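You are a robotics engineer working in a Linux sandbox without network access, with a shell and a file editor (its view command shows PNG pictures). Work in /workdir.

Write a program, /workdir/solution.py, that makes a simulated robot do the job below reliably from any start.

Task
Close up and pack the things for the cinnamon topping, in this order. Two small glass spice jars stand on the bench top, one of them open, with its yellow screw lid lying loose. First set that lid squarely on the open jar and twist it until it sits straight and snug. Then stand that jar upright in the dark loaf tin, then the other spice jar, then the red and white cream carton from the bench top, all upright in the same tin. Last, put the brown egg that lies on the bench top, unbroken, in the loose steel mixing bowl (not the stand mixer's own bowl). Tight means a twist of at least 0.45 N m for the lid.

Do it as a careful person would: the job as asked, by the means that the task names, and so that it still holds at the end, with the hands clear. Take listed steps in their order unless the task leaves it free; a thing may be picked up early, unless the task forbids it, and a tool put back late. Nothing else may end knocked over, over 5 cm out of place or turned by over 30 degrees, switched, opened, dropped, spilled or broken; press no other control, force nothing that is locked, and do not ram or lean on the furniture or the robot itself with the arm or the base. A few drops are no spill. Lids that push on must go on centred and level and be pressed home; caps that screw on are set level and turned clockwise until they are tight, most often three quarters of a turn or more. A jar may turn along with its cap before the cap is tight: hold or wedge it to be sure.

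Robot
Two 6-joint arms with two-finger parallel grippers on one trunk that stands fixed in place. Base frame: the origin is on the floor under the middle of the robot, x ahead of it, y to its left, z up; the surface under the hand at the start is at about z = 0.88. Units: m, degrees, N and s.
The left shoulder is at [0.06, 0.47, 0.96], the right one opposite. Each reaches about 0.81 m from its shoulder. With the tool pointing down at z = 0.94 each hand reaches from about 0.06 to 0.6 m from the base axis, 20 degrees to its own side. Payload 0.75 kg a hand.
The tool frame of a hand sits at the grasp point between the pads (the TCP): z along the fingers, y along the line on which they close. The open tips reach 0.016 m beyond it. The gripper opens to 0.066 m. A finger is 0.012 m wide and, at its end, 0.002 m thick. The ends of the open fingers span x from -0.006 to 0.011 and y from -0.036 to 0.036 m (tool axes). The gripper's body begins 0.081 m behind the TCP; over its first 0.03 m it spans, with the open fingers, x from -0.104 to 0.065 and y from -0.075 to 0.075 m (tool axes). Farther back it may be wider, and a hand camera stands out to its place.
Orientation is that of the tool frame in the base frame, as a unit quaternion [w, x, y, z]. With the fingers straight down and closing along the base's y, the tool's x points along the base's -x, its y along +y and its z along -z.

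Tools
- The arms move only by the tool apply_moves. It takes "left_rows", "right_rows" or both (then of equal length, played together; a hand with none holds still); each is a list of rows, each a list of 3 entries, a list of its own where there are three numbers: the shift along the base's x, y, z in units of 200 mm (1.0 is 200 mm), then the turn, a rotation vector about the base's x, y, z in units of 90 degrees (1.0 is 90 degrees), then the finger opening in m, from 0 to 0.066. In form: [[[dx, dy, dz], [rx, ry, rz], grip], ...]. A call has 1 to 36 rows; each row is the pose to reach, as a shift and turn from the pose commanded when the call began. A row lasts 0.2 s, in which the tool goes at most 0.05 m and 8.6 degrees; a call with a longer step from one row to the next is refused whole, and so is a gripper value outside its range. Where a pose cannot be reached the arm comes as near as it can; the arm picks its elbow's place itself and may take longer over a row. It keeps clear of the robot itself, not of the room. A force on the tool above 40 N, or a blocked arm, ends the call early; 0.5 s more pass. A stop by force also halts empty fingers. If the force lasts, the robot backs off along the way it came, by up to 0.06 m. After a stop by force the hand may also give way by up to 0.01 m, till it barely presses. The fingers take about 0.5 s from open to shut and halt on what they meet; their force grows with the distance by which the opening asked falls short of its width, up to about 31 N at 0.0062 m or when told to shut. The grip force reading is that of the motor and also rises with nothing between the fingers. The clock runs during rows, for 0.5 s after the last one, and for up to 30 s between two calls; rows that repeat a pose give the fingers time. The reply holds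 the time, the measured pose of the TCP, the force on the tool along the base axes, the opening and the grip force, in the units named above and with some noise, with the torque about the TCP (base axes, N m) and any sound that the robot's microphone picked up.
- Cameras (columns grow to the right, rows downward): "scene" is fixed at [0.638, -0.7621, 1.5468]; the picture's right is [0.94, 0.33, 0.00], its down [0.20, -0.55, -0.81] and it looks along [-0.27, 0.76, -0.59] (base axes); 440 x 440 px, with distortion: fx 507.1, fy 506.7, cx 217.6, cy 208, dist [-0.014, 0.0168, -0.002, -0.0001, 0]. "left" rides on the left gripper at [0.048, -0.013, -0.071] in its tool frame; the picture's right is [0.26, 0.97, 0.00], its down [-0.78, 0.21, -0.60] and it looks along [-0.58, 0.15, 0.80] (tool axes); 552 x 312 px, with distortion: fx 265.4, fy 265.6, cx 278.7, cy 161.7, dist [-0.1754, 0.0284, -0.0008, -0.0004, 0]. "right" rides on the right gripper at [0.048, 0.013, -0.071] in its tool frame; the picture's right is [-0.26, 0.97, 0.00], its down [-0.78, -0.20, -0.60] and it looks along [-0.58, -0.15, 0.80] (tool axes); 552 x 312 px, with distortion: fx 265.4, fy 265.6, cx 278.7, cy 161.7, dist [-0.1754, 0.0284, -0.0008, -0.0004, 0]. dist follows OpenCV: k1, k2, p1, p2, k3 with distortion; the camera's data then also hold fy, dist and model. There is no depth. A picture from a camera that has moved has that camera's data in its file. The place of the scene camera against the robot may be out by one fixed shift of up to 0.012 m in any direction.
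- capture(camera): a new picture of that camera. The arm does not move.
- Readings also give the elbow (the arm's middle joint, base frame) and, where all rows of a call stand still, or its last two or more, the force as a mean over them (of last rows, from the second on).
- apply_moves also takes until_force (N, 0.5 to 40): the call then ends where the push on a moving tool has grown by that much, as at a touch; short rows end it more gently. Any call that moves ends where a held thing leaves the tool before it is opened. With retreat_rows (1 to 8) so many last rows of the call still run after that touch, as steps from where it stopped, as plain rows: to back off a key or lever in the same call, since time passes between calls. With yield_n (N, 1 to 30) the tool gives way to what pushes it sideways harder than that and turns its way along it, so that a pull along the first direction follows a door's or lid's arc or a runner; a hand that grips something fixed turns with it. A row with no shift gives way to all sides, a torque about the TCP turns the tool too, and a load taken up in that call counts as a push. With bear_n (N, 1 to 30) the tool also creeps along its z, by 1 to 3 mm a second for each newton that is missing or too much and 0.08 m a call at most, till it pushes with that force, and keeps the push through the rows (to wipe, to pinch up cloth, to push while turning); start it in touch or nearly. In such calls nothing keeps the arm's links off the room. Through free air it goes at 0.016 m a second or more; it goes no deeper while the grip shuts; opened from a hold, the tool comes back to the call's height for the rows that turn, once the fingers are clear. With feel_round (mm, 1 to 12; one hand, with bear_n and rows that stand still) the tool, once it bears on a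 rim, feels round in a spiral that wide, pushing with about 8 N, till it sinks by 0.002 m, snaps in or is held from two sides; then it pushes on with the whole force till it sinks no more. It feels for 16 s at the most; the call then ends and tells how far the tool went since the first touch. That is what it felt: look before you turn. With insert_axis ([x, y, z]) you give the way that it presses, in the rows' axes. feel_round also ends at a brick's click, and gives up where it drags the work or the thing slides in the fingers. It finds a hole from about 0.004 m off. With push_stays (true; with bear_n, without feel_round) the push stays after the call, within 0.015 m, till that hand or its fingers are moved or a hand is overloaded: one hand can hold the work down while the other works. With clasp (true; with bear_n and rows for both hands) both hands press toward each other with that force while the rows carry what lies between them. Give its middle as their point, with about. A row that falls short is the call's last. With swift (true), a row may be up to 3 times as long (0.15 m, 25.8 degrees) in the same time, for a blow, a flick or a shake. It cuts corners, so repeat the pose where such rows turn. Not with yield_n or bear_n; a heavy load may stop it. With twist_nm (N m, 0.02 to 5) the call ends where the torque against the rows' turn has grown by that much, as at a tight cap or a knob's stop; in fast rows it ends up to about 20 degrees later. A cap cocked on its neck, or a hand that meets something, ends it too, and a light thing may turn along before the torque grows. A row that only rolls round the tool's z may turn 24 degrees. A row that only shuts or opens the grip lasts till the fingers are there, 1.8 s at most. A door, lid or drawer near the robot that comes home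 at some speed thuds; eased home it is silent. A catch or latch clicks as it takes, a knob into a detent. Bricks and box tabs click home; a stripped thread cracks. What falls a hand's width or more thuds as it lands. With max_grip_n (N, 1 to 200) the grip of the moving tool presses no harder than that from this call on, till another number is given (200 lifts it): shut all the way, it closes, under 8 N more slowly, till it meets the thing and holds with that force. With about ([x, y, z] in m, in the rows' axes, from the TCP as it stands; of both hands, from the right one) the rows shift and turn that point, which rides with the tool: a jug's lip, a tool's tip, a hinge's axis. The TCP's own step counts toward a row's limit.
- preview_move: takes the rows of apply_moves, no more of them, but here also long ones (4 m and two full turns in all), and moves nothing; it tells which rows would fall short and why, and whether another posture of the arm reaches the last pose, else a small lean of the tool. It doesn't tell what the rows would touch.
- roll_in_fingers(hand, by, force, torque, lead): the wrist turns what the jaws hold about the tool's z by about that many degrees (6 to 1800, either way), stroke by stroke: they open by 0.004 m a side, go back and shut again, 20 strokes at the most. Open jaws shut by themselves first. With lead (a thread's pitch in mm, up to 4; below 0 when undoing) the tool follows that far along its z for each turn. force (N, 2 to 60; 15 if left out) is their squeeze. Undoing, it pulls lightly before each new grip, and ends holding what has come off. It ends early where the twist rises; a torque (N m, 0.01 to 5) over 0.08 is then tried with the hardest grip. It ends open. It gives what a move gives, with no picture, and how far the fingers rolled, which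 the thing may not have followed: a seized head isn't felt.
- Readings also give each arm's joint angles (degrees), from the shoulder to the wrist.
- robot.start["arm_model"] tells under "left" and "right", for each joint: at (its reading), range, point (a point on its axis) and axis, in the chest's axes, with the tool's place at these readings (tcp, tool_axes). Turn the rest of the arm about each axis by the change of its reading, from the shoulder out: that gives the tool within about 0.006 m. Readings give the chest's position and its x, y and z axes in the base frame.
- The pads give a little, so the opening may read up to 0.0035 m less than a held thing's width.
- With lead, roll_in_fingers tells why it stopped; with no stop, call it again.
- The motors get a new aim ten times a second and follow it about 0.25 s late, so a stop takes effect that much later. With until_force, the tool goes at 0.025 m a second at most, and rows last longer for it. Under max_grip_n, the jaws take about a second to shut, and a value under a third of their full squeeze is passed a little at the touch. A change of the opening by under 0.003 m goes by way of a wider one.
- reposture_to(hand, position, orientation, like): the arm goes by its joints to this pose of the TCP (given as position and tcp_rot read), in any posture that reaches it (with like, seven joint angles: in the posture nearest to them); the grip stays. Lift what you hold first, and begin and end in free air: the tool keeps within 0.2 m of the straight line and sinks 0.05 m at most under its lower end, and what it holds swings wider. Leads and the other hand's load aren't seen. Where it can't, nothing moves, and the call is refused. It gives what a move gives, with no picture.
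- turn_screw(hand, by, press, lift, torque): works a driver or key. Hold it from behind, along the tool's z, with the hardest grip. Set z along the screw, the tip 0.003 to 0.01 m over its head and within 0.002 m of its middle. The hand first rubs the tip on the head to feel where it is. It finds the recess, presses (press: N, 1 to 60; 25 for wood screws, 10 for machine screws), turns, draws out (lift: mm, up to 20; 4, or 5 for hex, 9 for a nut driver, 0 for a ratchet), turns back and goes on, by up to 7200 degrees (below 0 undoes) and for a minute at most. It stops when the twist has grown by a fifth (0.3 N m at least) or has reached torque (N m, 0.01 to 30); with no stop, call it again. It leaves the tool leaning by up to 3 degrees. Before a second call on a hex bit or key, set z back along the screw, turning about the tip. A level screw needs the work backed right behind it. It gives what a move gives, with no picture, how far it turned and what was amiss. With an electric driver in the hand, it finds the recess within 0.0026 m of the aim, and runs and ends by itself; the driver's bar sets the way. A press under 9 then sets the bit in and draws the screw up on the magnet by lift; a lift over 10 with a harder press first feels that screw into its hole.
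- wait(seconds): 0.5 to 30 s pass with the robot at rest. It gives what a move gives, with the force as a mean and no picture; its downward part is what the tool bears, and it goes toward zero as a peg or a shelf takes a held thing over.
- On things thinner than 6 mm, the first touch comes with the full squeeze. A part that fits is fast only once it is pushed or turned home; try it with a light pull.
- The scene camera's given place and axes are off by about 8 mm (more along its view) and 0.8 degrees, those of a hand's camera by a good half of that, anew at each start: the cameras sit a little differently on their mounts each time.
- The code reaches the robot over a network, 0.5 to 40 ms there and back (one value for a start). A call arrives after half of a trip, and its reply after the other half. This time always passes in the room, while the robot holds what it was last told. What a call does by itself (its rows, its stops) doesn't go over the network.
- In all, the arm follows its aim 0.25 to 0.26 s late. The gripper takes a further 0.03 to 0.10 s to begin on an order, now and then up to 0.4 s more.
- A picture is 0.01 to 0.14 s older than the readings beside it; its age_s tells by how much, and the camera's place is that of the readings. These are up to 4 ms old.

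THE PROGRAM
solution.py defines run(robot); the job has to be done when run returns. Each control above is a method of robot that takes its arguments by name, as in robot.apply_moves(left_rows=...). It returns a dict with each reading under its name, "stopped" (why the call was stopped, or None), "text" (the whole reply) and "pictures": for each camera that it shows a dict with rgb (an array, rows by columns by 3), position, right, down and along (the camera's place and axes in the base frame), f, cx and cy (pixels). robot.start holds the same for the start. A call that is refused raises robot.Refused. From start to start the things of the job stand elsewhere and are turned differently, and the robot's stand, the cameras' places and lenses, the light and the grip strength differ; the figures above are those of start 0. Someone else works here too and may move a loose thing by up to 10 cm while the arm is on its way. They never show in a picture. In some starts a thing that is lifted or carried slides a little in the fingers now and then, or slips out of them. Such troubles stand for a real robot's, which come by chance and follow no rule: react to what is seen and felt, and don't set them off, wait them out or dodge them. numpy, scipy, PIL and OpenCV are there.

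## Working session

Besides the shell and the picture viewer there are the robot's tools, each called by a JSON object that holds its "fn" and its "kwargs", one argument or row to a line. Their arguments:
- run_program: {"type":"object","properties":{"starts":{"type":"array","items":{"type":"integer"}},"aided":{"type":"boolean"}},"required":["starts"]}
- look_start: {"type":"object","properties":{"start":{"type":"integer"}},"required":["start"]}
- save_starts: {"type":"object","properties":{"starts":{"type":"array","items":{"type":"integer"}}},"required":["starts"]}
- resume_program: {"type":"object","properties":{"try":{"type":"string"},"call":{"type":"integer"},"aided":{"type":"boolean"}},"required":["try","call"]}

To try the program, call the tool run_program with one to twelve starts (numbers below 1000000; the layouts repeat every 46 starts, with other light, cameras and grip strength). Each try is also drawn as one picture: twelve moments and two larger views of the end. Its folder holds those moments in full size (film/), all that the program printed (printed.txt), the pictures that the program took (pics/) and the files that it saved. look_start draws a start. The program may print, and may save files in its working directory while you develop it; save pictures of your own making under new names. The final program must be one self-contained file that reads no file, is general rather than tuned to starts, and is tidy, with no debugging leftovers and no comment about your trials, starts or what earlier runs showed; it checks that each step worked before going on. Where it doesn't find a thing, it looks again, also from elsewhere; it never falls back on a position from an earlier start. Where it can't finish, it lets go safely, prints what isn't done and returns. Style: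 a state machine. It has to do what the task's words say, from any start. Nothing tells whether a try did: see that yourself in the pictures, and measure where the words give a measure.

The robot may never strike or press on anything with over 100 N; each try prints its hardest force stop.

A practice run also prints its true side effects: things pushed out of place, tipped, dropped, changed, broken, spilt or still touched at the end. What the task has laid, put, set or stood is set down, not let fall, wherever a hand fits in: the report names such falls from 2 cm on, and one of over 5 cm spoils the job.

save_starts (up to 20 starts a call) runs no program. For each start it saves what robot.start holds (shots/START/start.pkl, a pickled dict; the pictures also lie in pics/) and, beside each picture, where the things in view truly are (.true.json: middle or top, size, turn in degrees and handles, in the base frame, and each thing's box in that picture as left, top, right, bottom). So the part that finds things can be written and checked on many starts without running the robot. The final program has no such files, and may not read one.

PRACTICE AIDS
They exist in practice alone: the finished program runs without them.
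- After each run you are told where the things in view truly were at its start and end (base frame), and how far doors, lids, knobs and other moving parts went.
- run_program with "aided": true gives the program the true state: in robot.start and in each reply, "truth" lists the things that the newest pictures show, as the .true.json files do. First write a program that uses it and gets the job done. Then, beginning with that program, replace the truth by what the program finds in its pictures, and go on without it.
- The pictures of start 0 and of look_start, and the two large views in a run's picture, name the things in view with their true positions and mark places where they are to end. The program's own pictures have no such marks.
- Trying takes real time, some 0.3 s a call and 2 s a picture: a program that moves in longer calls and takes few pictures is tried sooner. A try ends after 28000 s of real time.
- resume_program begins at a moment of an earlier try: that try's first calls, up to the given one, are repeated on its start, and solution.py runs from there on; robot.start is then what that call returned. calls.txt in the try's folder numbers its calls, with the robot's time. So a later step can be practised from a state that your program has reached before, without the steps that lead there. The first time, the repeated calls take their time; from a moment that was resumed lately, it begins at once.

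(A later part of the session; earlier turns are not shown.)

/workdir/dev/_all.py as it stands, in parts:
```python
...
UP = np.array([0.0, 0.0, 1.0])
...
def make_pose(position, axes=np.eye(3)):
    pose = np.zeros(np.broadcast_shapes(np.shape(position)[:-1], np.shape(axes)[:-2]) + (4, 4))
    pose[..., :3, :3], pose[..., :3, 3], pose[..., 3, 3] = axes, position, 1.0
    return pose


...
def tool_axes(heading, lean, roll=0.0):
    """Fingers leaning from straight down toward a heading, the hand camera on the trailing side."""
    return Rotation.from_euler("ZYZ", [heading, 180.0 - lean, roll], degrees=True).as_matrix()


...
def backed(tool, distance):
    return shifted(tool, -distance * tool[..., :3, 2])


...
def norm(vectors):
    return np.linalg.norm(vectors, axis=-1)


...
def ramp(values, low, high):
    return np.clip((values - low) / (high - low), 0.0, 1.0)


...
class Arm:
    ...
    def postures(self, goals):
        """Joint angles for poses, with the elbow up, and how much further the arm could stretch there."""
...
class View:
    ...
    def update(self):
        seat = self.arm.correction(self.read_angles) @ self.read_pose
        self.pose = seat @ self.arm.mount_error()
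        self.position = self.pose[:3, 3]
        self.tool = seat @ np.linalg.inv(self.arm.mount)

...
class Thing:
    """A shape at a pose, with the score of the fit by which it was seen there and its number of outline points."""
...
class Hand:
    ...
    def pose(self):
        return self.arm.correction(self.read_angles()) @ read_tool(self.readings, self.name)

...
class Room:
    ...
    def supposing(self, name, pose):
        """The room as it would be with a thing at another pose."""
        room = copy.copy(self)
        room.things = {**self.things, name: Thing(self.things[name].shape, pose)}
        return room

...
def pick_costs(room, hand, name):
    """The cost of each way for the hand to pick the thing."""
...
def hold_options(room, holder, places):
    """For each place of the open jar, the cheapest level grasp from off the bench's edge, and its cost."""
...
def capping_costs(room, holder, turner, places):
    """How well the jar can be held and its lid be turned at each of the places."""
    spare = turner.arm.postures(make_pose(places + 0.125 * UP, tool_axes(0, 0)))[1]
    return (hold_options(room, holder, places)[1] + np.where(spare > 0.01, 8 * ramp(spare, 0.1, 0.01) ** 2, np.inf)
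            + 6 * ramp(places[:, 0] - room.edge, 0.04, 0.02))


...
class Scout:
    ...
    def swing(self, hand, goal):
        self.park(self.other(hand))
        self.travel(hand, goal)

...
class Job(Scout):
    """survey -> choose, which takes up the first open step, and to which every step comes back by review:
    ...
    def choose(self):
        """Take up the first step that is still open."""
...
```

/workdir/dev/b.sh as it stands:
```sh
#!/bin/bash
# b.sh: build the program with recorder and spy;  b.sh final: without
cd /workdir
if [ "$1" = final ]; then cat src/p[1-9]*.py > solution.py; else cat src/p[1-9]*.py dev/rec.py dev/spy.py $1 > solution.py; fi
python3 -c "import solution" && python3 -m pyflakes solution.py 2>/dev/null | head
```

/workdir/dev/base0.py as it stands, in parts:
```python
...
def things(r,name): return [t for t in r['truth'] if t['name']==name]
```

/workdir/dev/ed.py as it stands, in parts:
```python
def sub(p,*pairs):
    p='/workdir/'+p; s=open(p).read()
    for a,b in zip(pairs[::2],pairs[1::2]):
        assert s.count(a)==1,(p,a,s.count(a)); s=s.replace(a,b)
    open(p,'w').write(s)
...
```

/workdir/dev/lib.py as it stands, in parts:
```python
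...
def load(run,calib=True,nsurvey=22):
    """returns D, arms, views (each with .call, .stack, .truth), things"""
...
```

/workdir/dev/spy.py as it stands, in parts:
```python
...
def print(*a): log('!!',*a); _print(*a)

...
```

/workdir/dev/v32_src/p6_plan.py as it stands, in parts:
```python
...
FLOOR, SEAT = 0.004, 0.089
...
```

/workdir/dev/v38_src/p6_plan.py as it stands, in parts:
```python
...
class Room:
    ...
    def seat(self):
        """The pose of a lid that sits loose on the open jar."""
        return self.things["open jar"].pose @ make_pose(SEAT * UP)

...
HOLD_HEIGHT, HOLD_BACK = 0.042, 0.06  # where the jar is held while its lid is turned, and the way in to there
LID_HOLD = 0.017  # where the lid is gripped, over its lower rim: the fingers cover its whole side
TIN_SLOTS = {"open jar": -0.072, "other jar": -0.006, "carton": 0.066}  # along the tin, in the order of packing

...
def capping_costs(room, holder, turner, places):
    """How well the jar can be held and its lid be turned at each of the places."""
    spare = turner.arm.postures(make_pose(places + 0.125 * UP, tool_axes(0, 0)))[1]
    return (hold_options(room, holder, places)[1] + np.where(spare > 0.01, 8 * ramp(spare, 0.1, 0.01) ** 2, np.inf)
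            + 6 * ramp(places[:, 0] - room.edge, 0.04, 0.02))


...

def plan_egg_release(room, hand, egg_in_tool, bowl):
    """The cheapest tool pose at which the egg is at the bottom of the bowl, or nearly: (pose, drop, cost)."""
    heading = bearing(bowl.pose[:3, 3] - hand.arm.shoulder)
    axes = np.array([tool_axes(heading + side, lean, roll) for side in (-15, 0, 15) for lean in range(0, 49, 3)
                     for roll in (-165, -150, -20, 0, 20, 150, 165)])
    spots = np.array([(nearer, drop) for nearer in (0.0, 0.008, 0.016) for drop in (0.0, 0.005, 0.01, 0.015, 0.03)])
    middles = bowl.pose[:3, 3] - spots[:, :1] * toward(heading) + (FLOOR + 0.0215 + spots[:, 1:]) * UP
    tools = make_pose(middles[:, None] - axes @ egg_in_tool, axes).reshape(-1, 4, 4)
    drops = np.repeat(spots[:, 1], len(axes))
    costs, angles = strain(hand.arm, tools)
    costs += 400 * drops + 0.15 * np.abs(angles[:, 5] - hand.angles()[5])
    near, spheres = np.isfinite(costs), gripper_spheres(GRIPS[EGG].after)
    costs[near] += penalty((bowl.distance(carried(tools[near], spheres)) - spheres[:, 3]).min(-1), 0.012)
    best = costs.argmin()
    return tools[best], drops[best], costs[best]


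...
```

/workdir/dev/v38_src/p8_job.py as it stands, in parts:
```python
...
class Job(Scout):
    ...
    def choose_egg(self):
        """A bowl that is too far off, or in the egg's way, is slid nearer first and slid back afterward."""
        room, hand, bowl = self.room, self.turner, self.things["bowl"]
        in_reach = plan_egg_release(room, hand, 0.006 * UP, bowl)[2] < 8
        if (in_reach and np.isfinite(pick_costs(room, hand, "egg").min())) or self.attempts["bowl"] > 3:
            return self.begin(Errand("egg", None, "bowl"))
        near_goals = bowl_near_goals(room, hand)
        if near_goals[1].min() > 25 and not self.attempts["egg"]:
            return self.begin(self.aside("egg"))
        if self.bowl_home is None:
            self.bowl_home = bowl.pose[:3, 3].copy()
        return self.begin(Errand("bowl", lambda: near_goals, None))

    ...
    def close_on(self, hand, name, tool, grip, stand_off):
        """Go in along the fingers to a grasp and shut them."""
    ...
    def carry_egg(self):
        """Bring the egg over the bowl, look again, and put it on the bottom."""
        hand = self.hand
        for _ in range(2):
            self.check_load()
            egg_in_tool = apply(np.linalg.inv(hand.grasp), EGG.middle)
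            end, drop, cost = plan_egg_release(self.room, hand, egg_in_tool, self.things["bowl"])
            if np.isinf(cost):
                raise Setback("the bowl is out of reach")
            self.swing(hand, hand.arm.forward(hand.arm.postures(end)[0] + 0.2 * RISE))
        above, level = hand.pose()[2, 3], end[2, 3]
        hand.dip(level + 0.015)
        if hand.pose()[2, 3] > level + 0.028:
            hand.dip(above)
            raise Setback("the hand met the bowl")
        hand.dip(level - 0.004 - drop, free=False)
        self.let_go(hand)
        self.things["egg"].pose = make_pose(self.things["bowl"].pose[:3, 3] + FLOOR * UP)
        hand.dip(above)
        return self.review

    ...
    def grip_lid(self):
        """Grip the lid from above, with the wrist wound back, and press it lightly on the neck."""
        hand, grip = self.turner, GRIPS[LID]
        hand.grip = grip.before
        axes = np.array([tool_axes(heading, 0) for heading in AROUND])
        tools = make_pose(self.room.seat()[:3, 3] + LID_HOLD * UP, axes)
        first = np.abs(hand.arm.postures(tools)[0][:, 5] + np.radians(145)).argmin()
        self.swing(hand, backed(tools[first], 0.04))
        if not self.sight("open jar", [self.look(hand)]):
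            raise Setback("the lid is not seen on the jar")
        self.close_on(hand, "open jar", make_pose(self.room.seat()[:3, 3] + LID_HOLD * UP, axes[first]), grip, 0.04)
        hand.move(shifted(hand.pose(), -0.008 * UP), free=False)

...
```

```bash
cd /workdir/dev; cat > t75.py <<'EOF'
from notes import *
import _all
def job_at(run,k=None):
    D=pickle.load(open(glob.glob(f'/workdir/runs/{run}')[0]+'/log.pkl','rb'))
    class R: start=D['start']
    job=Job(R); S=pickle.loads(D['saves'][k or min(D['saves'])])
    vars(job).update(S['simple']); vars(job.room).update(S['room']); job.readings.update(S['readings'])
    for h,a in zip(job.hands,S['arms']): vars(h.arm).update(a)
    job.things.update({k:Thing(getattr(_all,s),p,sc) for k,(s,p,sc) in S['things'].items()})
    return job,D
if __name__=='__main__':
  for run in sys.argv[1:]:
    job,D=job_at(run); room=job.room; print(run,'edge',room.edge,'lid',room.things['lid'].pose[:3,3])
    for depth in (0.036,):
      places=np.array([[room.edge+depth,y,room.bench] for y in np.arange(-0.3,0.05,0.015)])
      hc=hold_options(room,job.holder,places); sp=job.turner.arm.postures(make_pose(places+0.125*UP,tool_axes(0,0)))[1]; sp2=job.turner.arm.postures(make_pose(places+0.146*UP,tool_axes(0,0)))[1]
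      hs=job.holder.arm.postures(hc[0])[1]
      lc=[pick_costs(room.supposing("open jar", make_pose(place)), job.turner, "lid").min() for place in places]
      near=6 * ramp(norm(places - room.things["lid"].pose[:3, 3]), 0.11, 0.05) ** 2
      cc=capping_costs(room,job.holder,job.turner,places)
      for i,p in enumerate(places):
        if np.isfinite(cc[i]): print(f' y {p[1]:.3f} hold {hc[1][i]:.1f} hspare {hs[i]:.3f} spare {sp[i]:.3f} {sp2[i]:.3f} cap {cc[i]:.1f} lid {lc[i]:.1f} near {near[i]:.1f} sum {cc[i]+min(lc[i],50)+near[i]:.1f}')
EOF
python3 t75.py 049_start69039 049_start69037 049_start69042; grep -h "sight open jar" -m3 ../runs/049_start{39,69037,69040}/out.txt | cut -c1-130; grep -n "SEAT *=" ../src/*.py
```

```text
049_start69039 edge 0.351 lid [ 0.41 -0.12  0.88]
 y -0.195 hold 10.4 hspare 0.031 spare 0.114 0.103 cap 11.6 lid 4.3 near 1.8 sum 17.8
 y -0.180 hold 6.3 hspare 0.033 spare 0.105 0.095 cap 7.5 lid 4.6 near 3.7 sum 15.8
 y -0.165 hold 4.2 hspare 0.035 spare 0.097 0.086 cap 5.4 lid 6.0 near 6.0 sum 17.5
 y -0.150 hold 3.1 hspare 0.050 spare 0.087 0.077 cap 4.5 lid 10.8 near 6.0 sum 21.2
 y -0.135 hold 2.3 hspare 0.050 spare 0.078 0.068 cap 4.0 lid 11.5 near 6.0 sum 21.6
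 y -0.120 hold 1.6 hspare 0.065 spare 0.068 0.059 cap 3.8 lid 10.4 near 6.0 sum 20.2
 y -0.105 hold 1.2 hspare 0.079 spare 0.059 0.049 cap 4.1 lid 10.2 near 6.0 sum 20.3
 y -0.090 hold 1.0 hspare 0.093 spare 0.048 0.039 cap 4.9 lid 9.3 near 6.0 sum 20.2
 y -0.075 hold 0.8 hspare 0.093 spare 0.038 0.029 cap 5.8 lid 4.8 near 6.0 sum 16.7
 y -0.060 hold 0.8 hspare 0.108 spare 0.028 0.018 cap 7.2 lid 4.1 near 3.5 sum 14.8
 y -0.045 hold 0.8 hspare 0.107 spare 0.017 0.008 cap 8.8 lid 3.9 near 1.7 sum 14.3
049_start69037 edge 0.351 lid [ 0.41 -0.12  0.88]
 y -0.195 hold 10.5 hspare 0.030 spare 0.114 0.103 cap 11.7 lid 4.4 near 1.7 sum 17.8
 y -0.180 hold 6.3 hspare 0.033 spare 0.105 0.095 cap 7.5 lid 4.8 near 3.6 sum 15.9
 y -0.165 hold 4.3 hspare 0.035 spare 0.096 0.086 cap 5.5 lid 6.0 near 6.0 sum 17.5
 y -0.150 hold 3.1 hspare 0.049 spare 0.087 0.077 cap 4.5 lid 10.6 near 6.0 sum 21.1
 y -0.135 hold 2.4 hspare 0.050 spare 0.078 0.068 cap 4.0 lid 11.6 near 6.0 sum 21.7
 y -0.120 hold 1.6 hspare 0.064 spare 0.068 0.058 cap 3.8 lid 10.4 near 6.0 sum 20.3
 y -0.105 hold 1.2 hspare 0.079 spare 0.058 0.049 cap 4.1 lid 10.2 near 6.0 sum 20.4
 y -0.090 hold 1.0 hspare 0.093 spare 0.048 0.039 cap 4.9 lid 9.6 near 6.0 sum 20.5
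 y -0.075 hold 0.9 hspare 0.093 spare 0.038 0.029 cap 5.9 lid 5.0 near 6.0 sum 16.8
 y -0.060 hold 0.8 hspare 0.107 spare 0.027 0.018 cap 7.2 lid 4.2 near 3.5 sum 14.9
 y -0.045 hold 0.8 hspare 0.106 spare 0.017 0.008 cap 8.8 lid 3.9 near 1.7 sum 14.4
049_start69042 edge 0.249 lid [ 0.31 -0.02  0.88]
 y -0.210 hold 9.8 hspare 0.036 spare 0.183 0.171 cap 11.0 lid 3.7 near 0.0 sum 14.7
 y -0.195 hold 5.8 hspare 0.037 spare 0.174 0.162 cap 7.0 lid 3.7 near 0.0 sum 10.7
 y -0.180 hold 3.9 hspare 0.037 spare 0.164 0.152 cap 5.1 lid 3.7 near 0.0 sum 8.8
 y -0.165 hold 2.9 hspare 0.052 spare 0.154 0.142 cap 4.1 lid 3.7 near 0.0 sum 7.8
 y -0.150 hold 2.2 hspare 0.052 spare 0.144 0.132 cap 3.4 lid 3.7 near 0.0 sum 7.0
 y -0.135 hold 1.5 hspare 0.067 spare 0.133 0.122 cap 2.7 lid 3.7 near 0.0 sum 6.4
 y -0.120 hold 1.1 hspare 0.082 spare 0.123 0.112 cap 2.3 lid 3.7 near 0.0 sum 6.0
 y -0.105 hold 0.9 hspare 0.096 spare 0.112 0.101 cap 2.1 lid 3.8 near 0.6 sum 6.6
 y -0.090 hold 0.8 hspare 0.095 spare 0.100 0.090 cap 2.0 lid 4.9 near 1.9 sum 8.9
 y -0.075 hold 0.7 hspare 0.110 spare 0.089 0.079 cap 2.1 lid 5.4 near 3.9 sum 11.3
 y -0.060 hold 0.7 hspare 0.108 spare 0.078 0.067 cap 2.4 lid 7.7 near 6.0 sum 16.1
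 y -0.045 hold 0.7 hspare 0.123 spare 0.066 0.056 cap 3.1 lid 11.1 near 6.0 sum 20.2
 y -0.030 hold 0.7 hspare 0.138 spare 0.054 0.044 cap 4.0 lid 11.1 near 6.0 sum 21.1
 y -0.015 hold 0.8 hspare 0.153 spare 0.042 0.032 cap 5.3 lid 10.8 near 6.0 sum 22.1
 y 0.000 hold 0.8 hspare 0.168 spare 0.030 0.021 cap 6.8 lid 10.6 near 6.0 sum 23.5
 y 0.015 hold 0.8 hspare 0.183 spare 0.017 0.008 cap 8.7 lid 9.1 near 6.0 sum 23.8
[50 133s]    sight open jar [50] d [ 1.2  0.2 -1.1] [ 0.4994 -0.2112  0.8776] tilt0 s0.64 
[71 160s]    sight open jar [68, 70] d [-0.5  1.1  1.2] [ 0.3865 -0.0439  0.8799] tilt0 s0.62 
[95 194s]    sight open jar [95] d [ 0.9  0.4 -0.9] [ 0.3874 -0.0435  0.879 ] tilt0 s0.63 
[50 135s]    sight open jar [50] d [-0.3  0.9 -1.3] [ 0.5184 -0.2961  0.8777] tilt0 s0.63 
[70 159s]    sight open jar [67, 69, 70] d [ 3.3  4.6 -1.4] [ 0.3903 -0.1754  0.8776] tilt0 s0.61 
[72 166s]    sight open jar [72] d [ 1.1 -0.8 -0.7] [ 0.3914 -0.1762  0.8769] tilt0 s0.56 
[50 132s]    sight open jar [50] d [-0.8 -0.  -0.3] [ 0.4293 -0.2117  0.8787] tilt0 s0.63 
[69 155s]    sight open jar [66, 68, 69] d [1.7 1.2 0.4] [ 0.3977 -0.1788  0.8793] tilt0 s0.71 
[71 161s]    sight open jar [71] d [ 0.7  0.6 -3. ] [ 0.3984 -0.1782  0.8763] tilt0 s0.60 
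../src/p3_shapes.py:8:SEAT = 0.089  # the lower rim of a lid that sits loose on the open jar, over the jar's foot
```

```bash
cd /workdir; sed 's/ real [0-9]*s//' runs/049_start69039/out.txt | tr -s ' ' | awk -F'[][ ]' '($2>=133&&$2<=163)||($2>=189&&$2<=217)' | cut -c1-170
```

```text
[133 246s] r [ 0.4008 -0.1797 1.0162] err [-0.4 1.5 -2.2] 0.5 F [ 0. -0. -8.] w 0.0371 
[133 246s] == carry lid
[134 246s] truth lid [0.403, -0.18, 1.01] -89.0 0
[134 246s] load lid [134] w 0.0371 slid(tool) [-0.2 -0.4 -0.4] [0. 1.4 0. ] [ 0.401 -0.18 1.0003] tilt1 s0.53 print - sank -0
[135 246s] track open jar [134, 135] d [ 1. -0. -0.] 0.61 wide [ 1. -1. -1.] 0.58
[136 249s] r [ 0.3901 -0.042 1.0171] err [ 0.6 -0.4 0.8] 0.5 F [-18. -25. -12.] w 0.0371 
[137 249s] truth lid [0.392, -0.042, 1.012] -59.0 2
[137 249s] load lid [137] w 0.0371 slid(tool) [-0. 0.2 0.4] [-0. -0.1 -0. ] [ 0.3907 -0.0417 1.0007] tilt0 s0.49 print - sank 0
[138 249s] track open jar [138] d [ 1. -7. 1.] 0.50 wide [ 2. -10. -1.] 0.50
[138 249s] == set_down lid
[139 250s] r [ 0.3888 -0.0423 1.0035] err [-0.9 -0.6 0.6] 0.5 F [21. 28. 8.] w 0.0371 
[140 251s] r [ 0.3896 -0.0416 1.0028] err [-0.1 0.1 -0.1] 0.1 F [18. 24. 8.] w 0.0371 
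[141 253s] r [ 0.3899 -0.0409 0.9947] err [0.2 0.9 6.7] 0.9 F [16. 23. 10.] w 0.0371 press 
[142 254s] r [ 0.3909 -0.0404 1.0012] err [-0.2 1.4 -1.7] 0.4 F [-18. -24. -10.] w 0.0371 
[143 255s] r [ 0.3921 -0.0412 1.0035] err [1. 0.6 0.6] 0.2 F [-18. -24. -10.] w 0.0371 
[144 256s] r [ 0.3908 -0.0423 1.0032] err [-0.3 -0.5 0.3] 0.3 F [19. 25. 7.] w 0.0371 
[145 258s] r [ 0.3911 -0.0415 0.9948] err [-0.1 0.3 6.8] 0.7 F [19. 25. 10.] w 0.0371 press 
[146 259s] r [ 0.3913 -0.0402 1.0042] err [0.9 0.4 1.3] 0.3 F [-11. -16. -5.] w 0.0371 
[147 260s] r [ 0.3907 -0.0411 1.0025] err [ 0.3 -0.5 -0.4] 0.3 F [21. 27. 9.] w 0.0371 
[148 262s] r [ 0.391 -0.0405 0.9949] err [0.5 0.1 6.9] 0.8 F [18. 23. 12.] w 0.0371 press 
[149 263s] r [ 0.3901 -0.0399 1.0019] err [ 1.1 0.7 -1. ] 0.4 F [-18. -24. -10.] w 0.0371 
[150 264s] r [ 0.3876 -0.04 1.0056] err [-1.4 0.5 2.7] 0.2 F [-2. -3. -7.] w 0.0371 
[151 265s] r [ 0.3881 -0.041 1.0006] err [-0.9 -0.4 -2.3] 0.2 F [20. 28. 9.] w 0.0371 
[152 266s] r [ 0.3887 -0.0414 1.0037] err [-0.3 -0.9 0.8] 0.2 F [-16. -21. -10.] w 0.0371 
[153 268s] r [ 0.3897 -0.0411 0.9944] err [ 0.7 -0.5 6.4] 0.5 F [18. 24. 10.] w 0.0371 press 
[154 269s] r [ 0.388 -0.0421 1.0024] err [-0.3 -0.3 -0.5] 0.2 F [-18. -24. -10.] w 0.0371 
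[155 270s] r [ 0.3888 -0.0404 0.9946] err [0.5 1.4 6.7] 0.6 F [18. 24. 10.] w 0.0371 press 
[156 272s] r [ 0.3903 -0.0419 1.0017] err [ 1.3 1.1 -1.2] 0.2 F [-19. -24. -10.] w 0.0371 
[157 273s] r [ 0.3902 -0.0433 1.0026] err [ 1.2 -0.3 -0.3] 0.2 F [21. 27. 8.] w 0.0371 
[158 274s] r [ 0.3892 -0.0432 1.0023] err [ 0.1 -0.3 -0.7] 0.3 F [ 9. 11. 7.] w 0.0371 
[159 275s] r [ 0.3868 -0.0431 0.9944] err [-2.2 -0.1 6.5] 0.5 F [18. 25. 9.] w 0.0371 press 
[160 277s] r [ 0.3887 -0.0428 1.0048] err [-1.7 0.1 1.9] 0.3 F [-19. -24. -10.] w 0.0371 
[161 278s] r [ 0.3906 -0.0436 1.0032] err [ 0.2 -0.6 0.3] 0.4 F [-13. -16. -6.] w 0.0371 
[162 279s] r [ 0.3899 -0.0424 0.9939] err [-0.5 0.6 6. ] 0.8 F [18. 25. 10.] w 0.0371 press 
[163 280s] r [ 0.3897 -0.0415 1.0169] err [ 0. 0.2 -0.2] 0.2 F [-12. -19. -7.] w 0.0371 
[163 280s] !! Setback in set_down: the lid does not come to rest in its place
[163 280s] == recover lid
[163 280s] == carry lid
[189 318s] r [ 0.4001 -0.1202 1.0186] err [ 0.2 -0.5 -0.9] 0.5 F [-16. -16. -9.] w 0.0371 
[189 318s] == carry lid
[190 318s] load lid [190] w 0.0371 slid(tool) [-0.2 0. 0.4] [-0. -0.4 0. ] [ 0.4007 -0.1191 1.0021] tilt0 s0.51 print - sank 0
[191 318s] track open jar [191] d [ 1. -5. 2.] 0.48 wide [ 2. -11. -1.] 0.48
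[192 321s] r [ 0.3895 -0.0395 1.0187] err [0.2 2.6 0. ] 0.5 F [-17. -23. -10.] w 0.0371 
[193 321s] truth lid [0.392, -0.04, 1.014] -88.0 0
[193 321s] load lid [193] w 0.0371 slid(tool) [ 0.4 -0.5 -0.2] [-0. -0.1 -0. ] [ 0.3906 -0.0396 1.0024] tilt1 s0.55 print - sank -0
[194 321s] track open jar [194] d [ 1. -6. 2.] 0.53 wide [ 2. -10. -1.] 0.50
[195 324s] r [ 0.3886 -0.0422 1.0199] err [-1.1 -1.1 1.3] 0.6 F [18. 24. 8.] w 0.0371 
[196 324s] truth lid [0.391, -0.043, 1.015] -118.0 1
[196 324s] load lid [196] w 0.0371 slid(tool) [ 0. -0.1 0. ] [-0. -1.4 0. ] [ 0.3894 -0.0431 1.0036] tilt1 s0.75 print - sank 0
[197 324s] track open jar [197] d [ 1. -7. 2.] 0.50 wide [ 2. -11. -1.] 0.47
[198 328s] r [ 0.3921 -0.0416 1.0196] err [ 1. -0.4 -0.4] 0.6 F [ 5. 5. -4.] w 0.0371 
[199 328s] truth lid [0.394, -0.043, 1.014] 151.0 2
[199 328s] load lid [199] w 0.0371 slid(tool) [-2. -0.7 3.4] [ 0. -2.6 0. ] [ 0.3904 -0.0442 0.9998] tilt3 s0.39 print - sank 3
[200 328s] track open jar [200] d [-1. 0. -1.] 0.49 wide [ 3. -12. -2.] 0.49
[200 328s] == set_down lid
[201 330s] r [ 0.3917 -0.0399 1.0189] err [-0.5 0.2 -0.7] 0.4 F [21. 29. 10.] w 0.0371 
[202 331s] r [ 0.3923 -0.04 1.0047] err [ 0.1 0.1 -1. ] 0.1 F [19. 26. 8.] w 0.0371 
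[203 332s] r [ 0.3919 -0.0413 0.9957] err [-0.2 -1.2 5.1] 0.6 F [18. 24. 9.] w 0.0371 press 
[204 333s] r [ 0.3937 -0.041 1.0069] err [ 0.2 -1. 1.3] 0.3 F [-17. -22. -9.] w 0.0371 
[205 335s] r [ 0.3937 -0.0396 1.0061] err [0.2 0.4 0.5] 0.2 F [-17. -22. -8.] w 0.0371 
[206 336s] r [ 0.394 -0.0393 0.9957] err [0.4 0.8 5.1] 0.4 F [18. 24. 9.] w 0.0371 press 
[207 337s] r [ 0.3943 -0.0389 1.0069] err [1.5 0. 1.3] 0.1 F [-17. -24. -10.] w 0.0371 
[208 338s] r [ 0.3918 -0.038 1.0055] err [-1. 0.8 -0.1] 0.4 F [20. 24. 7.] w 0.0371 
[209 340s] r [ 0.3932 -0.0394 1.0061] err [ 0.4 -0.6 0.5] 0.4 F [20. 26. 8.] w 0.0371 
[210 341s] r [ 0.3932 -0.0397 0.9959] err [ 0.4 -0.8 5.3] 0.7 F [18. 23. 10.] w 0.0371 press 
[211 342s] r [ 0.3911 -0.0387 1.0033] err [-0.4 0.1 -2.3] 0.3 F [-16. -22. -9.] w 0.0371 
[212 344s] r [ 0.3916 -0.0381 1.0059] err [0.2 0.7 0.2] 0.2 F [-17. -23. -10.] w 0.0371 
[213 345s] r [ 0.3913 -0.0406 0.9958] err [-0.1 -1.7 5.2] 0.4 F [17. 22. 8.] w 0.0371 press 
[214 346s] r [ 0.391 -0.0405 1.0068] err [ 0.2 -0.4 1.1] 0.1 F [-18. -23. -9.] w 0.0371 
[215 348s] r [ 0.3914 -0.0409 1.0004] err [ 0.7 -0.8 -5.2] 0.4 F [-10. -13. -5.] w 0.0371 
[216 349s] r [ 0.39 -0.0395 1.0137] err [-0.8 0.6 8.1] 0.4 F [-4. -6. -9.] w 0.0371 
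[217 350s] r [ 0.3918 -0.0386 1.0188] err [-0.4 1.5 -0.8] 0.1 F [-3. -4. 1.] w 0.0371 
[217 350s] !! Setback in set_down: the lid does not come to rest in its place
[217 350s] == recover lid
[217 350s] == carry lid
```

```bash
cd /workdir; grep "find\|bench" runs/049_start35/out.txt | head -16 | cut -c1-120; grep "find\|bench" runs/047_start59829/out.txt | sed -n 8,16p | cut -c1-120; grep -l "Setback in survey" runs/0[3-4]*/out.txt; cat src/p4_vision.py | sed -n '/^class Plan/,$p'; cat src/p2_calib.py
```

```text
[47 99s]    find tin 22 [0.4355 0.0494 0.8815] tilt0 s0.64
[47 99s]    find bowl 22 [ 0.6306 -0.2189  0.8777] tilt0 s0.71
[47 99s]    find carton 22 [0.3185 0.3341 0.8799] tilt0 s0.65
[47 99s]    find other jar 22 [0.3163 0.223  0.8796] tilt0 s0.77
[47 99s]    find lid 22 NOT FOUND
[47 99s]    find open jar 22 NOT FOUND
[47 99s]    find egg 22 [ 0.5288 -0.2502  0.8777] tilt0 s0.64
[71 183s]    find tin 33 [0.4385 0.0524 0.8806] tilt0 s0.73
[71 183s]    find bowl 33 [ 0.6259 -0.2123  0.8798] tilt0 s0.73
[71 183s]    find carton 33 [0.3185 0.3356 0.8806] tilt0 s0.78
[71 183s]    find other jar 33 [0.3173 0.2249 0.88  ] tilt0 s0.78
[71 183s]    find lid 33 [ 0.3125 -0.0671  0.8793] tilt0 s0.56
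[71 183s]    find open jar 33 [ 0.354  -0.189   0.8797] tilt0 s0.65
[71 183s]    find egg 33 [ 0.5241 -0.2452  0.8803] tilt0 s0.78
[71 183s]    bench 0.880044888883027 edge 0.249
[93 241s] == find_neck lid real 623s
[71 181s]    find tin 33 [ 0.4512 -0.003   0.8847] tilt0 s0.66
[71 181s]    find bowl 33 [ 0.6603 -0.1493  0.8843] tilt0 s0.65
[71 181s]    find carton 33 [0.4383 0.2792 0.8827] tilt0 s0.78
[71 181s]    find other jar 33 [0.3107 0.2168 0.8818] tilt0 s0.63
[71 181s]    find lid 33 [ 0.3204 -0.1227  0.8816] tilt0 s0.57
[71 181s]    find open jar 33 [ 0.3266 -0.2942  0.8822] tilt0 s0.69
[71 181s]    find egg 33 [ 0.3937 -0.3412  0.8807] tilt0 s0.60
[71 181s]    bench 0.8821917419730573 edge 0.264
[96 247s] == find_neck lid real 570s
runs/031_start52/out.txt
runs/031_start65/out.txt
runs/031_start71/out.txt
runs/047_start59829/out.txt
runs/049_start35/out.txt
class Plan:
    """A grid over a part of the bench, with rows along x and columns along y."""

    CELL = 0.003

    def __init__(self, views, bench, centre=(0.52, 0.0), half=(0.36, 0.62)):
        self.views, self.bench = views, bench
        spans = [np.arange(middle - reach, middle + reach, self.CELL) for middle, reach in zip(centre, half)]
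        self.cells = np.stack(np.meshgrid(*spans, [bench], indexing="ij"), -1)[:, :, 0].astype(np.float32)

    def mean(self, height, measure):
        """The mean over the views of a measure, taken from the view and the pixels of the cells."""
        total, count = np.zeros(self.cells.shape[:2], np.float32), 0.5
        for view in self.views:
            pixels = view.project(self.cells + height * UP)
            weight = view.shows(pixels, view.fingers) / (1 + (norm(self.cells - view.position) / 0.5) ** 4)
            total, count = total + weight * measure(view, pixels), count + weight
        return total / count

    def spots(self, colour, height, radius):
        """How much more of the colour lies within the radius than round it."""
        def contrast(view, pixels):
            share = sample(view.colours[colour], pixels)
            inner, outer = (cv2.GaussianBlur(share, (0, 0), size * radius / self.CELL) for size in (0.5, 1.3))
            return inner - outer
        return self.mean(height, contrast)

    def edges(self, height):
        """Edges as complex numbers with twice the angle of their normals."""
        def edge(view, pixels):
            level = np.log(sample(view.channels[..., 0], pixels) + 25)
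            slope = cv2.Sobel(level, cv2.CV_32F, 0, 1) + 1j * cv2.Sobel(level, cv2.CV_32F, 1, 0)
            return slope ** 2 / (np.abs(slope) ** 2 + 0.5)
        return self.mean(height, edge)

    def rim_match(self, edges, rim):
        """How well the edges run along a closed line of points, laid about each cell."""
        ends = np.roll(rim, 1, 0)
        half = int(norm(rim[:, :2]).max() / self.CELL) + 3
        pattern = np.zeros((2 * half + 1, 2 * half + 1, 2), np.float32)
        for one, other in zip(rim[:, :2], ends[:, :2]):
            angle = 2 * np.arctan2(*(other - one)[::-1]) + np.pi
            line = [tuple(np.round(point[::-1] / self.CELL + half).astype(int).tolist()) for point in (one, other)]
            cv2.line(pattern, *line, (np.cos(angle), np.sin(angle)), 2)
        pattern /= norm(pattern).sum()
        return sum(cv2.filter2D(part.astype(np.float32), -1, pattern[..., k], borderType=cv2.BORDER_CONSTANT)
                   for k, part in enumerate((edges.real, edges.imag)))

    def peaks(self, votes, count):
        highest = np.argwhere((votes > 0.02) & (votes >= cv2.dilate(votes, np.ones((11, 11)))))
        return sorted(map(tuple, highest), key=lambda cell: -votes[cell])[:count]

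    def guesses(self, shape, rest, count):
        """Likely poses of a shape that rests in the given way, in groups that share one sighting."""
        if shape.hollow:
            rim = (shape.parts[0].points + shape.parts[1].points) / 2
            edges, turns = self.edges(rim[0, 2]), [yawed(yaw) for yaw in range(0, shape.symmetry + 1, 4)]
            votes = np.array([self.rim_match(edges, rim @ axes.T) for axes in turns])
            return [[make_pose(self.cells[cell], turns[votes[:, cell[0], cell[1]].argmax()])]
                    for cell in self.peaks(votes.max(0), count)]
        colour, height, radius = shape.mark
        standing = rest[2, 2] > 0.9
        marks = apply(rest, [height * UP] if standing else [height * UP, (shape.height - height) * UP])
        turns = [yawed(yaw) for yaw in range(0, max(shape.symmetry, 1) if standing else 360, 30)]
        return [[make_pose(self.cells[cell] - axes @ (mark * [1, 1, 0]), axes) @ rest
                 for axes in turns for mark in marks]
                for cell in self.peaks(self.spots(colour, marks[0, 2], radius), count)]

    def find(self, shape, others, rest):
        """The fits of the shape at its likely places, where it stands clear of the other things."""
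        fits = []
        for group in map(np.array, self.guesses(shape, rest, 4)):
            degrees = 18.0 if len(group) > 1 else 6.0 if shape.symmetry else 0.0
            for shift in (0.024, 0.01):
                moves = bench_moves(shift, degrees)
                tries = [fit(Thing(shape, pose), self.views, moves, others, (1.0, 0.4)) for pose in group]
                best = np.argmax([thing.score for thing in tries])
                group = shifted(group, (tries[best].pose - group[best])[:3, 3])
            thing = fit(tries[best], self.views, bench_moves(0.006, degrees / 2, 0.005), others)
            if not any(other.distance(thing.middle()) < 0.008 for other in others if not other.shape.hollow):
                fits.append(thing)
        return fits

    def front_edge(self):
        """The x of the bench's front edge: the first long line across the plan."""
        lines = np.clip(self.edges(-0.002).real, 0.0, None).mean(1)
        places = self.cells[:, 0, 0]
        return places[np.argmax(lines * (places > 0.21) * (places < 0.45))] - 0.01


# ---------------------------------------------------------------------------------------------
# Self-calibration: rays to the same spot in two pictures have to meet
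# ---------------------------------------------------------------------------------------------

def find_features(view):
    grey = (255 * (cv2.cvtColor(view.rgb, cv2.COLOR_RGB2GRAY) / 255.0) ** 0.6).astype(np.uint8)
    sift = cv2.SIFT_create(900, contrastThreshold=0.02, enable_precise_upscale=True)
    spots, marks = sift.detectAndCompute(grey, (~view.finger_mask(16)).astype(np.uint8))
    if len(spots) < 2:
        return np.zeros((0, 3)), np.zeros((0, 128), np.float32)
    return view.local_rays([spot.pt for spot in spots]), np.sqrt(marks / marks.sum(1, keepdims=True))


def ray_gaps(origin_a, rays_a, origin_b, rays_b):
    """By what angle each pair of rays fails to meet."""
    base = unit(origin_b - origin_a)
    normal_a, normal_b = np.cross(base, rays_a), np.cross(base, rays_b)
    return (normal_a * rays_b).sum(-1) / np.sqrt((normal_a ** 2).sum(-1) + (normal_b ** 2).sum(-1) + 1e-4)


def match_features(views, features, gate):
    """Pairs of like spots whose rays meet within the gate: both views' numbers and both rays."""
    found = [(np.zeros(0, int), np.zeros(0, int), np.zeros((0, 3)), np.zeros((0, 3)))]
    for i, j in itertools.combinations(range(len(views)), 2):
        (local_a, marks_a), (local_b, marks_b) = features[i], features[j]
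        base = views[j].position - views[i].position
        if min(len(local_a), len(local_b)) < 2 or norm(base) < 0.02:
            continue
        rays_a, rays_b = local_a @ views[i].pose[:3, :3].T, local_b @ views[j].pose[:3, :3].T
        normals = np.cross(unit(base), rays_a)
        possible = (np.abs(normals @ rays_b.T) < gate * norm(normals)[:, None]) & (rays_a @ rays_b.T > 0.6)
        distance = np.where(possible, 2 - 2 * marks_a @ marks_b.T, 4.0)
        best = distance.argmin(1)
        first, second = np.partition(distance, 1, axis=1)[:, :2].T
        good = (first < 0.55 * second) & (first < 0.16) & (distance.argmin(0)[best] == np.arange(len(best)))
        if good.sum() >= 5:
            found.append((np.full(good.sum(), i), np.full(good.sum(), j), local_a[good], local_b[best[good]]))
    return [np.concatenate(part) for part in zip(*found)]


def calibrate(arms, views):
    """Fit the arms' errors to the views. Returns how many pairs of spots agree with the fit."""
    features = [find_features(view) for view in views]
    spread = np.concatenate([arm.ERROR_SPREAD for arm in arms])
    pixel = 1 / views[0].lens[0, 0]

    def gaps(errors):
        for arm, part in zip(arms, np.split(errors, len(arms))):
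            arm.errors = part
        for view in views:
            view.update()
        poses = np.array([view.pose for view in views])
        rays_a = np.einsum("nij,nj->ni", poses[index_a, :3, :3], local_a)
        rays_b = np.einsum("nij,nj->ni", poses[index_b, :3, :3], local_b)
        return ray_gaps(poses[index_a, :3, 3], rays_a, poses[index_b, :3, 3], rays_b) / pixel

    errors = np.concatenate([arm.errors for arm in arms])
    for gate, scales in ((0.16, (16, 8, 5, 3, 2, 1.2, 0.8, 0.6)), (0.02, (0.8, 0.6, 0.5, 0.4, 0.4, 0.4))):
        index_a, index_b, local_a, local_b = match_features(views, features, gate)
        for scale in scales:
            misses = gaps(errors)
            slopes = np.stack([gaps(errors + 1e-3 * step) - misses for step in np.diag(spread)], 1) / 1e-3
            weights = 1 / (1 + (misses / scale) ** 2) / (2 * scale) ** 2
            normal = slopes.T @ (slopes * weights[:, None]) + np.eye(len(errors))
            errors = errors - spread * np.linalg.solve(normal, slopes.T @ (misses * weights) + errors / spread)
        misses = gaps(errors)
    for view in views:
        view.fingers = view.finger_mask(4)
    return int((np.abs(misses) < 0.7).sum())
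```

```bash
cd /workdir; python3 - <<'EOF'
import sys; sys.path.insert(0,'dev')
from ed import sub
sub('src/p6_plan.py','''LID_HOLD = 0.017  # where the lid is gripped, over its lower rim: the fingers cover its whole side
''','''LID_HOLD, LID_BACK = 0.017, 0.04  # where the lid is gripped, over its lower rim, and the way in to there
''')
sub('src/p6_plan.py','''    spare = turner.arm.postures(make_pose(places + 0.125 * UP, tool_axes(0, 0)))[1]
    return (hold_options(room, holder, places)[1] + np.where(spare > 0.01, 8 * ramp(spare, 0.1, 0.01) ** 2, np.inf)
            + 6 * ramp(places[:, 0] - room.edge, 0.04, 0.02))
''','''    spare = turner.arm.postures(make_pose(places + (SEAT + LID_HOLD + LID_BACK) * UP, tool_axes(0, 0)))[1]
    stretch = np.where(spare > 0.008, 8 * ramp(spare, 0.09, 0.0) ** 2 + 8 * ramp(spare, 0.035, 0.008), np.inf)
    return hold_options(room, holder, places)[1] + stretch + 6 * ramp(places[:, 0] - room.edge, 0.04, 0.02)
''')
sub('src/p6_plan.py','def plan_egg_release(room, hand, egg_in_tool, bowl):','def plan_egg_release(hand, egg_in_tool, bowl):')
sub('src/p8_job.py','plan_egg_release(room, hand, 0.006 * UP, bowl)','plan_egg_release(hand, 0.006 * UP, bowl)')
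sub('src/p8_job.py','plan_egg_release(self.room, hand, egg_in_tool, self.things["bowl"])','plan_egg_release(hand, egg_in_tool, self.things["bowl"])')
sub('src/p8_job.py','''        self.swing(hand, backed(tools[first], 0.04))
''','''        self.swing(hand, backed(tools[first], LID_BACK))
''')
sub('src/p8_job.py','''        self.close_on(hand, "open jar", make_pose(self.room.seat()[:3, 3] + LID_HOLD * UP, axes[first]), grip, 0.04)
''','''        tool = make_pose(self.room.seat()[:3, 3] + LID_HOLD * UP, axes[first])
        self.close_on(hand, "open jar", tool, grip, LID_BACK)
''')
EOF
grep -n "plan_egg_release" dev/*.py | grep -v _all | grep -v final | head; cat dev/t42.py; cd dev; python3 t75.py 049_start69039 | tail -9
```

```text
dev/t19.py:23:    c=pick_costs(room,R,'egg').min(); t,d,c2=plan_egg_release(room,R,np.array([0,0,.005]),room.things['bowl'])
dev/t26.py:16:    room=mk(k); b=room.things['bowl']; t,d,c=plan_egg_release(room,R,np.array([0,0,.005]),b); ds.append((norm((b.pose[:3,3]-R.arm.shoulder)[:2]),R.arm.postures(t)[1],d,c,np.degrees(np.arccos(-t[2,2]))))
dev/t27.py:4:    b=Thing(BOWL,make_pose(R.arm.shoulder*[1,1,0]+d*toward(25)+.88*UP)); t,dr,c=plan_egg_release(room,R,np.array([0,0,.006]),b)
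dev/t29.py:8:    c0=plan_egg_release(room,R,np.array([0,0,.006]),room.things['bowl'])[2]; e0=pick_costs(room,R,'egg').min()
dev/t29.py:14:            r2=room.supposing('bowl',p.goal); s+=f" plan {p.cost:.1f} slide {norm(p.goal[:2,3]-c[:2]):.3f} d {norm((p.goal[:3,3]-R.arm.shoulder)[:2]):.3f} pick {pick_costs(r2,R,'egg').min():.1f} rel {plan_egg_release(r2,R,np.array([0,0,.006]),r2.things['bowl'])[2]:.1f} {time.time()-t0:.1f}s"
from t33 import *
for k in sorted(B):
    ok,tr,done=simulate(k,'none',9); print(k,ok,*tr,flush=True)
 y -0.180 hold 6.3 hspare 0.033 spare 0.105 0.095 cap 7.5 lid 4.6 near 3.7 sum 15.8
 y -0.165 hold 4.2 hspare 0.035 spare 0.097 0.086 cap 5.4 lid 6.0 near 6.0 sum 17.5
 y -0.150 hold 3.1 hspare 0.050 spare 0.087 0.077 cap 4.5 lid 10.8 near 6.0 sum 21.2
 y -0.135 hold 2.3 hspare 0.050 spare 0.078 0.068 cap 4.0 lid 11.5 near 6.0 sum 21.6
 y -0.120 hold 1.6 hspare 0.065 spare 0.068 0.059 cap 3.8 lid 10.4 near 6.0 sum 20.2
 y -0.105 hold 1.2 hspare 0.079 spare 0.059 0.049 cap 4.1 lid 10.2 near 6.0 sum 20.3
 y -0.090 hold 1.0 hspare 0.093 spare 0.048 0.039 cap 4.8 lid 9.3 near 6.0 sum 20.1
 y -0.075 hold 0.8 hspare 0.093 spare 0.038 0.029 cap 7.6 lid 4.8 near 6.0 sum 18.4
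 y -0.060 hold 0.8 hspare 0.108 spare 0.028 0.018 cap 12.0 lid 4.1 near 3.5 sum 19.6
```

```bash
cd /workdir/dev; cat t33.py | head -70; cat > t76.py <<'EOF'
from t75 import *
seen={}
for d in sorted(glob.glob('/workdir/runs/04[679]_*')+glob.glob('/workdir/runs/03[678]_*'),reverse=True):
    n=int(d.split('start')[1])%46
    if n in seen: continue
    seen[n]=d
for n,d in sorted(seen.items()):
    job,D=job_at(os.path.basename(d)); room=job.room
    c=capping_costs(room,job.holder,job.turner,room.things['open jar'].pose[None,:3,3])[0]
    st=job.choose(); t=job.transfer
    g=t.goal[:3,3] if t else None
    print(n,f'edge {room.edge:.2f} cost now {c:.1f}',st.__name__,job.errand.name,f'{t.cost:.1f}',g.round(3),'spare %.3f'%job.turner.arm.postures(make_pose(g*[1,1,0]+(room.bench+.146)*UP,tool_axes(0,0)))[1],flush=True)
EOF
timeout 560 python3 t76.py
```

```text
"""planner after a thing has been moved by up to 10 cm"""
from t19 import *
B=pickle.load(open('bowls.pkl','rb')); rng=np.random.default_rng(int(sys.argv[2])); GAP=float(sys.argv[3]) if sys.argv[3:] else .015
HI=float(sys.argv[4]) if sys.argv[4:] else 9
class FJ: start=START; Refused=KeyError
def displace(room,name):
    th=room.things[name]; names=room.within(name)
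    for _ in range(200):
        d=rng.uniform(.05,.1)*toward(rng.uniform(0,360)); p=make_pose(th.pose[:3,3]+d,yawed(rng.uniform(-20,20))@th.pose[:3,:3])
        if apply(p,th.shape.points)[:,0].min()>room.edge+.005 and p[0,3]<max(th.pose[0,3]+.03,room.edge+.24) and GAP<room.gaps(p,th.shape.skin,names,False).min()<HI: break
    else: return None
    M=p@np.linalg.inv(th.pose)
    for n in names: room.things[n].pose=M@room.things[n].pose
    return p[:2,3]
def simulate(k,moved,when):
    J=Job(FJ); room=mk(k); J.room,J.things=room,room.things
    if k in B: room.things['bowl'].pose[:2,3]=B[k][:2]
    J.give_up=None; tr=[]; done=None
    for i in range(25):
        try:
            if done is None and when==0: done=displace(room,moved)
            st=J.choose()
            if done is None and st and (J.errand.name==moved or J.errand.destination==moved): done=displace(room,moved); when=9; st=J.choose()
        except Setback as e: tr.append('SETBACK '+str(e)); return False,tr,done
        if st is None: return not J.steps_left(),tr,done
        if st==J.hold_jar: J.tight=True; room.things['open jar'].shape=JAR; continue
        n,t=J.errand.name,J.transfer; tr.append(f"{n[:5]}{'' if J.errand.destination else '*'} {t.hand.name[0]}{t.cost:.0f}")
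        if t.goal is None: room.things[n].pose=make_pose(room.things['bowl'].pose[:3,3]+FLOOR*UP); continue
        M=t.goal@np.linalg.inv(room.things[n].pose)
        for m in room.within(n): room.things[m].pose=M@room.things[m].pose
        if J.errand.destination=='open jar': J.turned=0.
    return False,tr,done
if __name__=='__main__':
  for i in range(int(sys.argv[1])):
    k=int(rng.choice(list(B))); moved=list(SHAPES)[i%7]; t0=time.time(); ok,tr,done=simulate(k,moved,int(rng.integers(2)))
    worst=max([int(''.join(c for c in x.split()[-1] if c.isdigit()) or 0) for x in tr],default=0)
    print('ok' if ok else 'FAIL',k,moved,done,*(tr if not ok or worst>25 or len(tr)>8 else []),flush=True)
0 edge 0.25 cost now inf pick open jar 10.1 [ 0.29 -0.03  0.88] spare 0.042
1 edge 0.25 cost now inf pick open jar 13.0 [ 0.29 -0.04  0.88] spare 0.054
2 edge 0.25 cost now inf pick open jar 7.9 [ 0.28 -0.12  0.88] spare 0.112
3 edge 0.30 cost now inf pick open jar 12.3 [ 0.34 -0.14  0.88] spare 0.097
4 edge 0.25 cost now inf pick open jar 9.2 [ 0.29 -0.17  0.88] spare 0.141
5 edge 0.25 cost now inf pick open jar 11.1 [ 0.3  -0.03  0.88] spare 0.039
6 edge 0.25 cost now 6.8 find_neck lid 7.3 [ 0.27 -0.13  0.97] spare 0.126
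7 edge 0.30 cost now inf pick open jar 11.8 [ 0.35 -0.07  0.88] spare 0.052
8 edge 0.25 cost now inf pick open jar 8.7 [ 0.29 -0.17  0.88] spare 0.139
9 edge 0.25 cost now inf pick open jar 11.0 [ 0.3  -0.03  0.88] spare 0.038
10 edge 0.36 cost now inf pick open jar 11.8 [ 0.4  -0.17  0.88] spare 0.079
11 edge 0.31 cost now 10.5 find_neck lid 7.0 [ 0.34 -0.2   0.97] spare 0.132
12 edge 0.30 cost now inf pick open jar 9.0 [ 0.34 -0.17  0.88] spare 0.115
13 edge 0.30 cost now inf pick open jar 9.5 [ 0.34 -0.17  0.88] spare 0.115
14 edge 0.25 cost now inf pick open jar 10.7 [ 0.29 -0.03  0.88] spare 0.041
15 edge 0.31 cost now inf pick open jar 9.8 [ 0.34 -0.12  0.88] spare 0.083
16 edge 0.29 cost now inf pick open jar 8.6 [ 0.33 -0.12  0.88] spare 0.089
17 edge 0.35 cost now inf pick open jar 11.4 [ 0.39 -0.17  0.88] spare 0.085
18 edge 0.31 cost now inf pick open jar 15.3 [ 0.34 -0.06  0.88] spare 0.040
19 edge 0.25 cost now inf pick open jar 10.9 [ 0.29 -0.03  0.88] spare 0.040
20 edge 0.26 cost now inf pick open jar 8.6 [ 0.29 -0.17  0.88] spare 0.138
21 edge 0.31 cost now inf pick open jar 14.6 [ 0.34 -0.06  0.88] spare 0.040
22 edge 0.30 cost now 3.7 find_neck lid 7.6 [ 0.33 -0.14  0.97] spare 0.099
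23 edge 0.30 cost now inf pick open jar 9.4 [ 0.34 -0.17  0.88] spare 0.113
24 edge 0.25 cost now inf pick open jar 10.8 [ 0.3  -0.03  0.88] spare 0.038
25 edge 0.30 cost now inf pick open jar 8.4 [ 0.34 -0.12  0.88] spare 0.086
26 edge 0.30 cost now inf pick open jar 9.9 [ 0.34 -0.17  0.88] spare 0.115
27 edge 0.35 cost now inf pick open jar 11.9 [ 0.38 -0.17  0.88] spare 0.087
28 edge 0.35 cost now inf pick open jar 17.7 [ 0.39 -0.18  0.88] spare 0.092
29 edge 0.26 cost now inf pick open jar 11.6 [ 0.31 -0.04  0.88] spare 0.046
30 edge 0.30 cost now inf pick open jar 9.2 [ 0.34 -0.17  0.88] spare 0.115
31 edge 0.30 cost now inf pick open jar 13.9 [ 0.34 -0.2   0.88] spare 0.132
32 edge 0.30 cost now 7.8 find_neck lid 7.1 [ 0.35 -0.14  0.97] spare 0.091
33 edge 0.25 cost now inf pick open jar 8.9 [ 0.3  -0.03  0.88] spare 0.038
34 edge 0.30 cost now inf pick open jar 8.5 [ 0.34 -0.12  0.88] spare 0.086
35 edge 0.25 cost now inf pick open jar 8.5 [ 0.28 -0.17  0.88] spare 0.143
36 edge 0.25 cost now inf pick open jar 10.0 [ 0.29 -0.03  0.88] spare 0.041
37 edge 0.35 cost now inf pick open jar 18.0 [ 0.39 -0.18  0.88] spare 0.095
38 edge 0.31 cost now inf pick open jar 9.6 [ 0.34 -0.17  0.88] spare 0.112
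39 edge 0.35 cost now inf pick open jar 17.5 [ 0.39 -0.18  0.88] spare 0.095
40 edge 0.36 cost now inf pick open jar 17.4 [ 0.4  -0.18  0.88] spare 0.089
42 edge 0.25 cost now 5.1 find_neck lid 6.5 [ 0.28 -0.18  0.97] spare 0.152
43 edge 0.30 cost now inf pick open jar 10.1 [ 0.34 -0.17  0.88] spare 0.116
44 edge 0.31 cost now 8.4 find_neck lid 9.9 [ 0.34 -0.19  0.97] spare 0.129
45 edge 0.30 cost now 7.0 find_neck lid 5.9 [ 0.33 -0.19  0.97] spare 0.138
```

```bash
cd /workdir; cp -r src dev/v39_src; dev/b.sh; python3 -c "print([46*1500+39,39,46*1600+39]+[46*1600+l for l in (37,40,28,10,17,41,18,21,31)])"
```

```text
[69039, 39, 73639, 73637, 73640, 73628, 73610, 73617, 73641, 73618, 73621, 73631]
```

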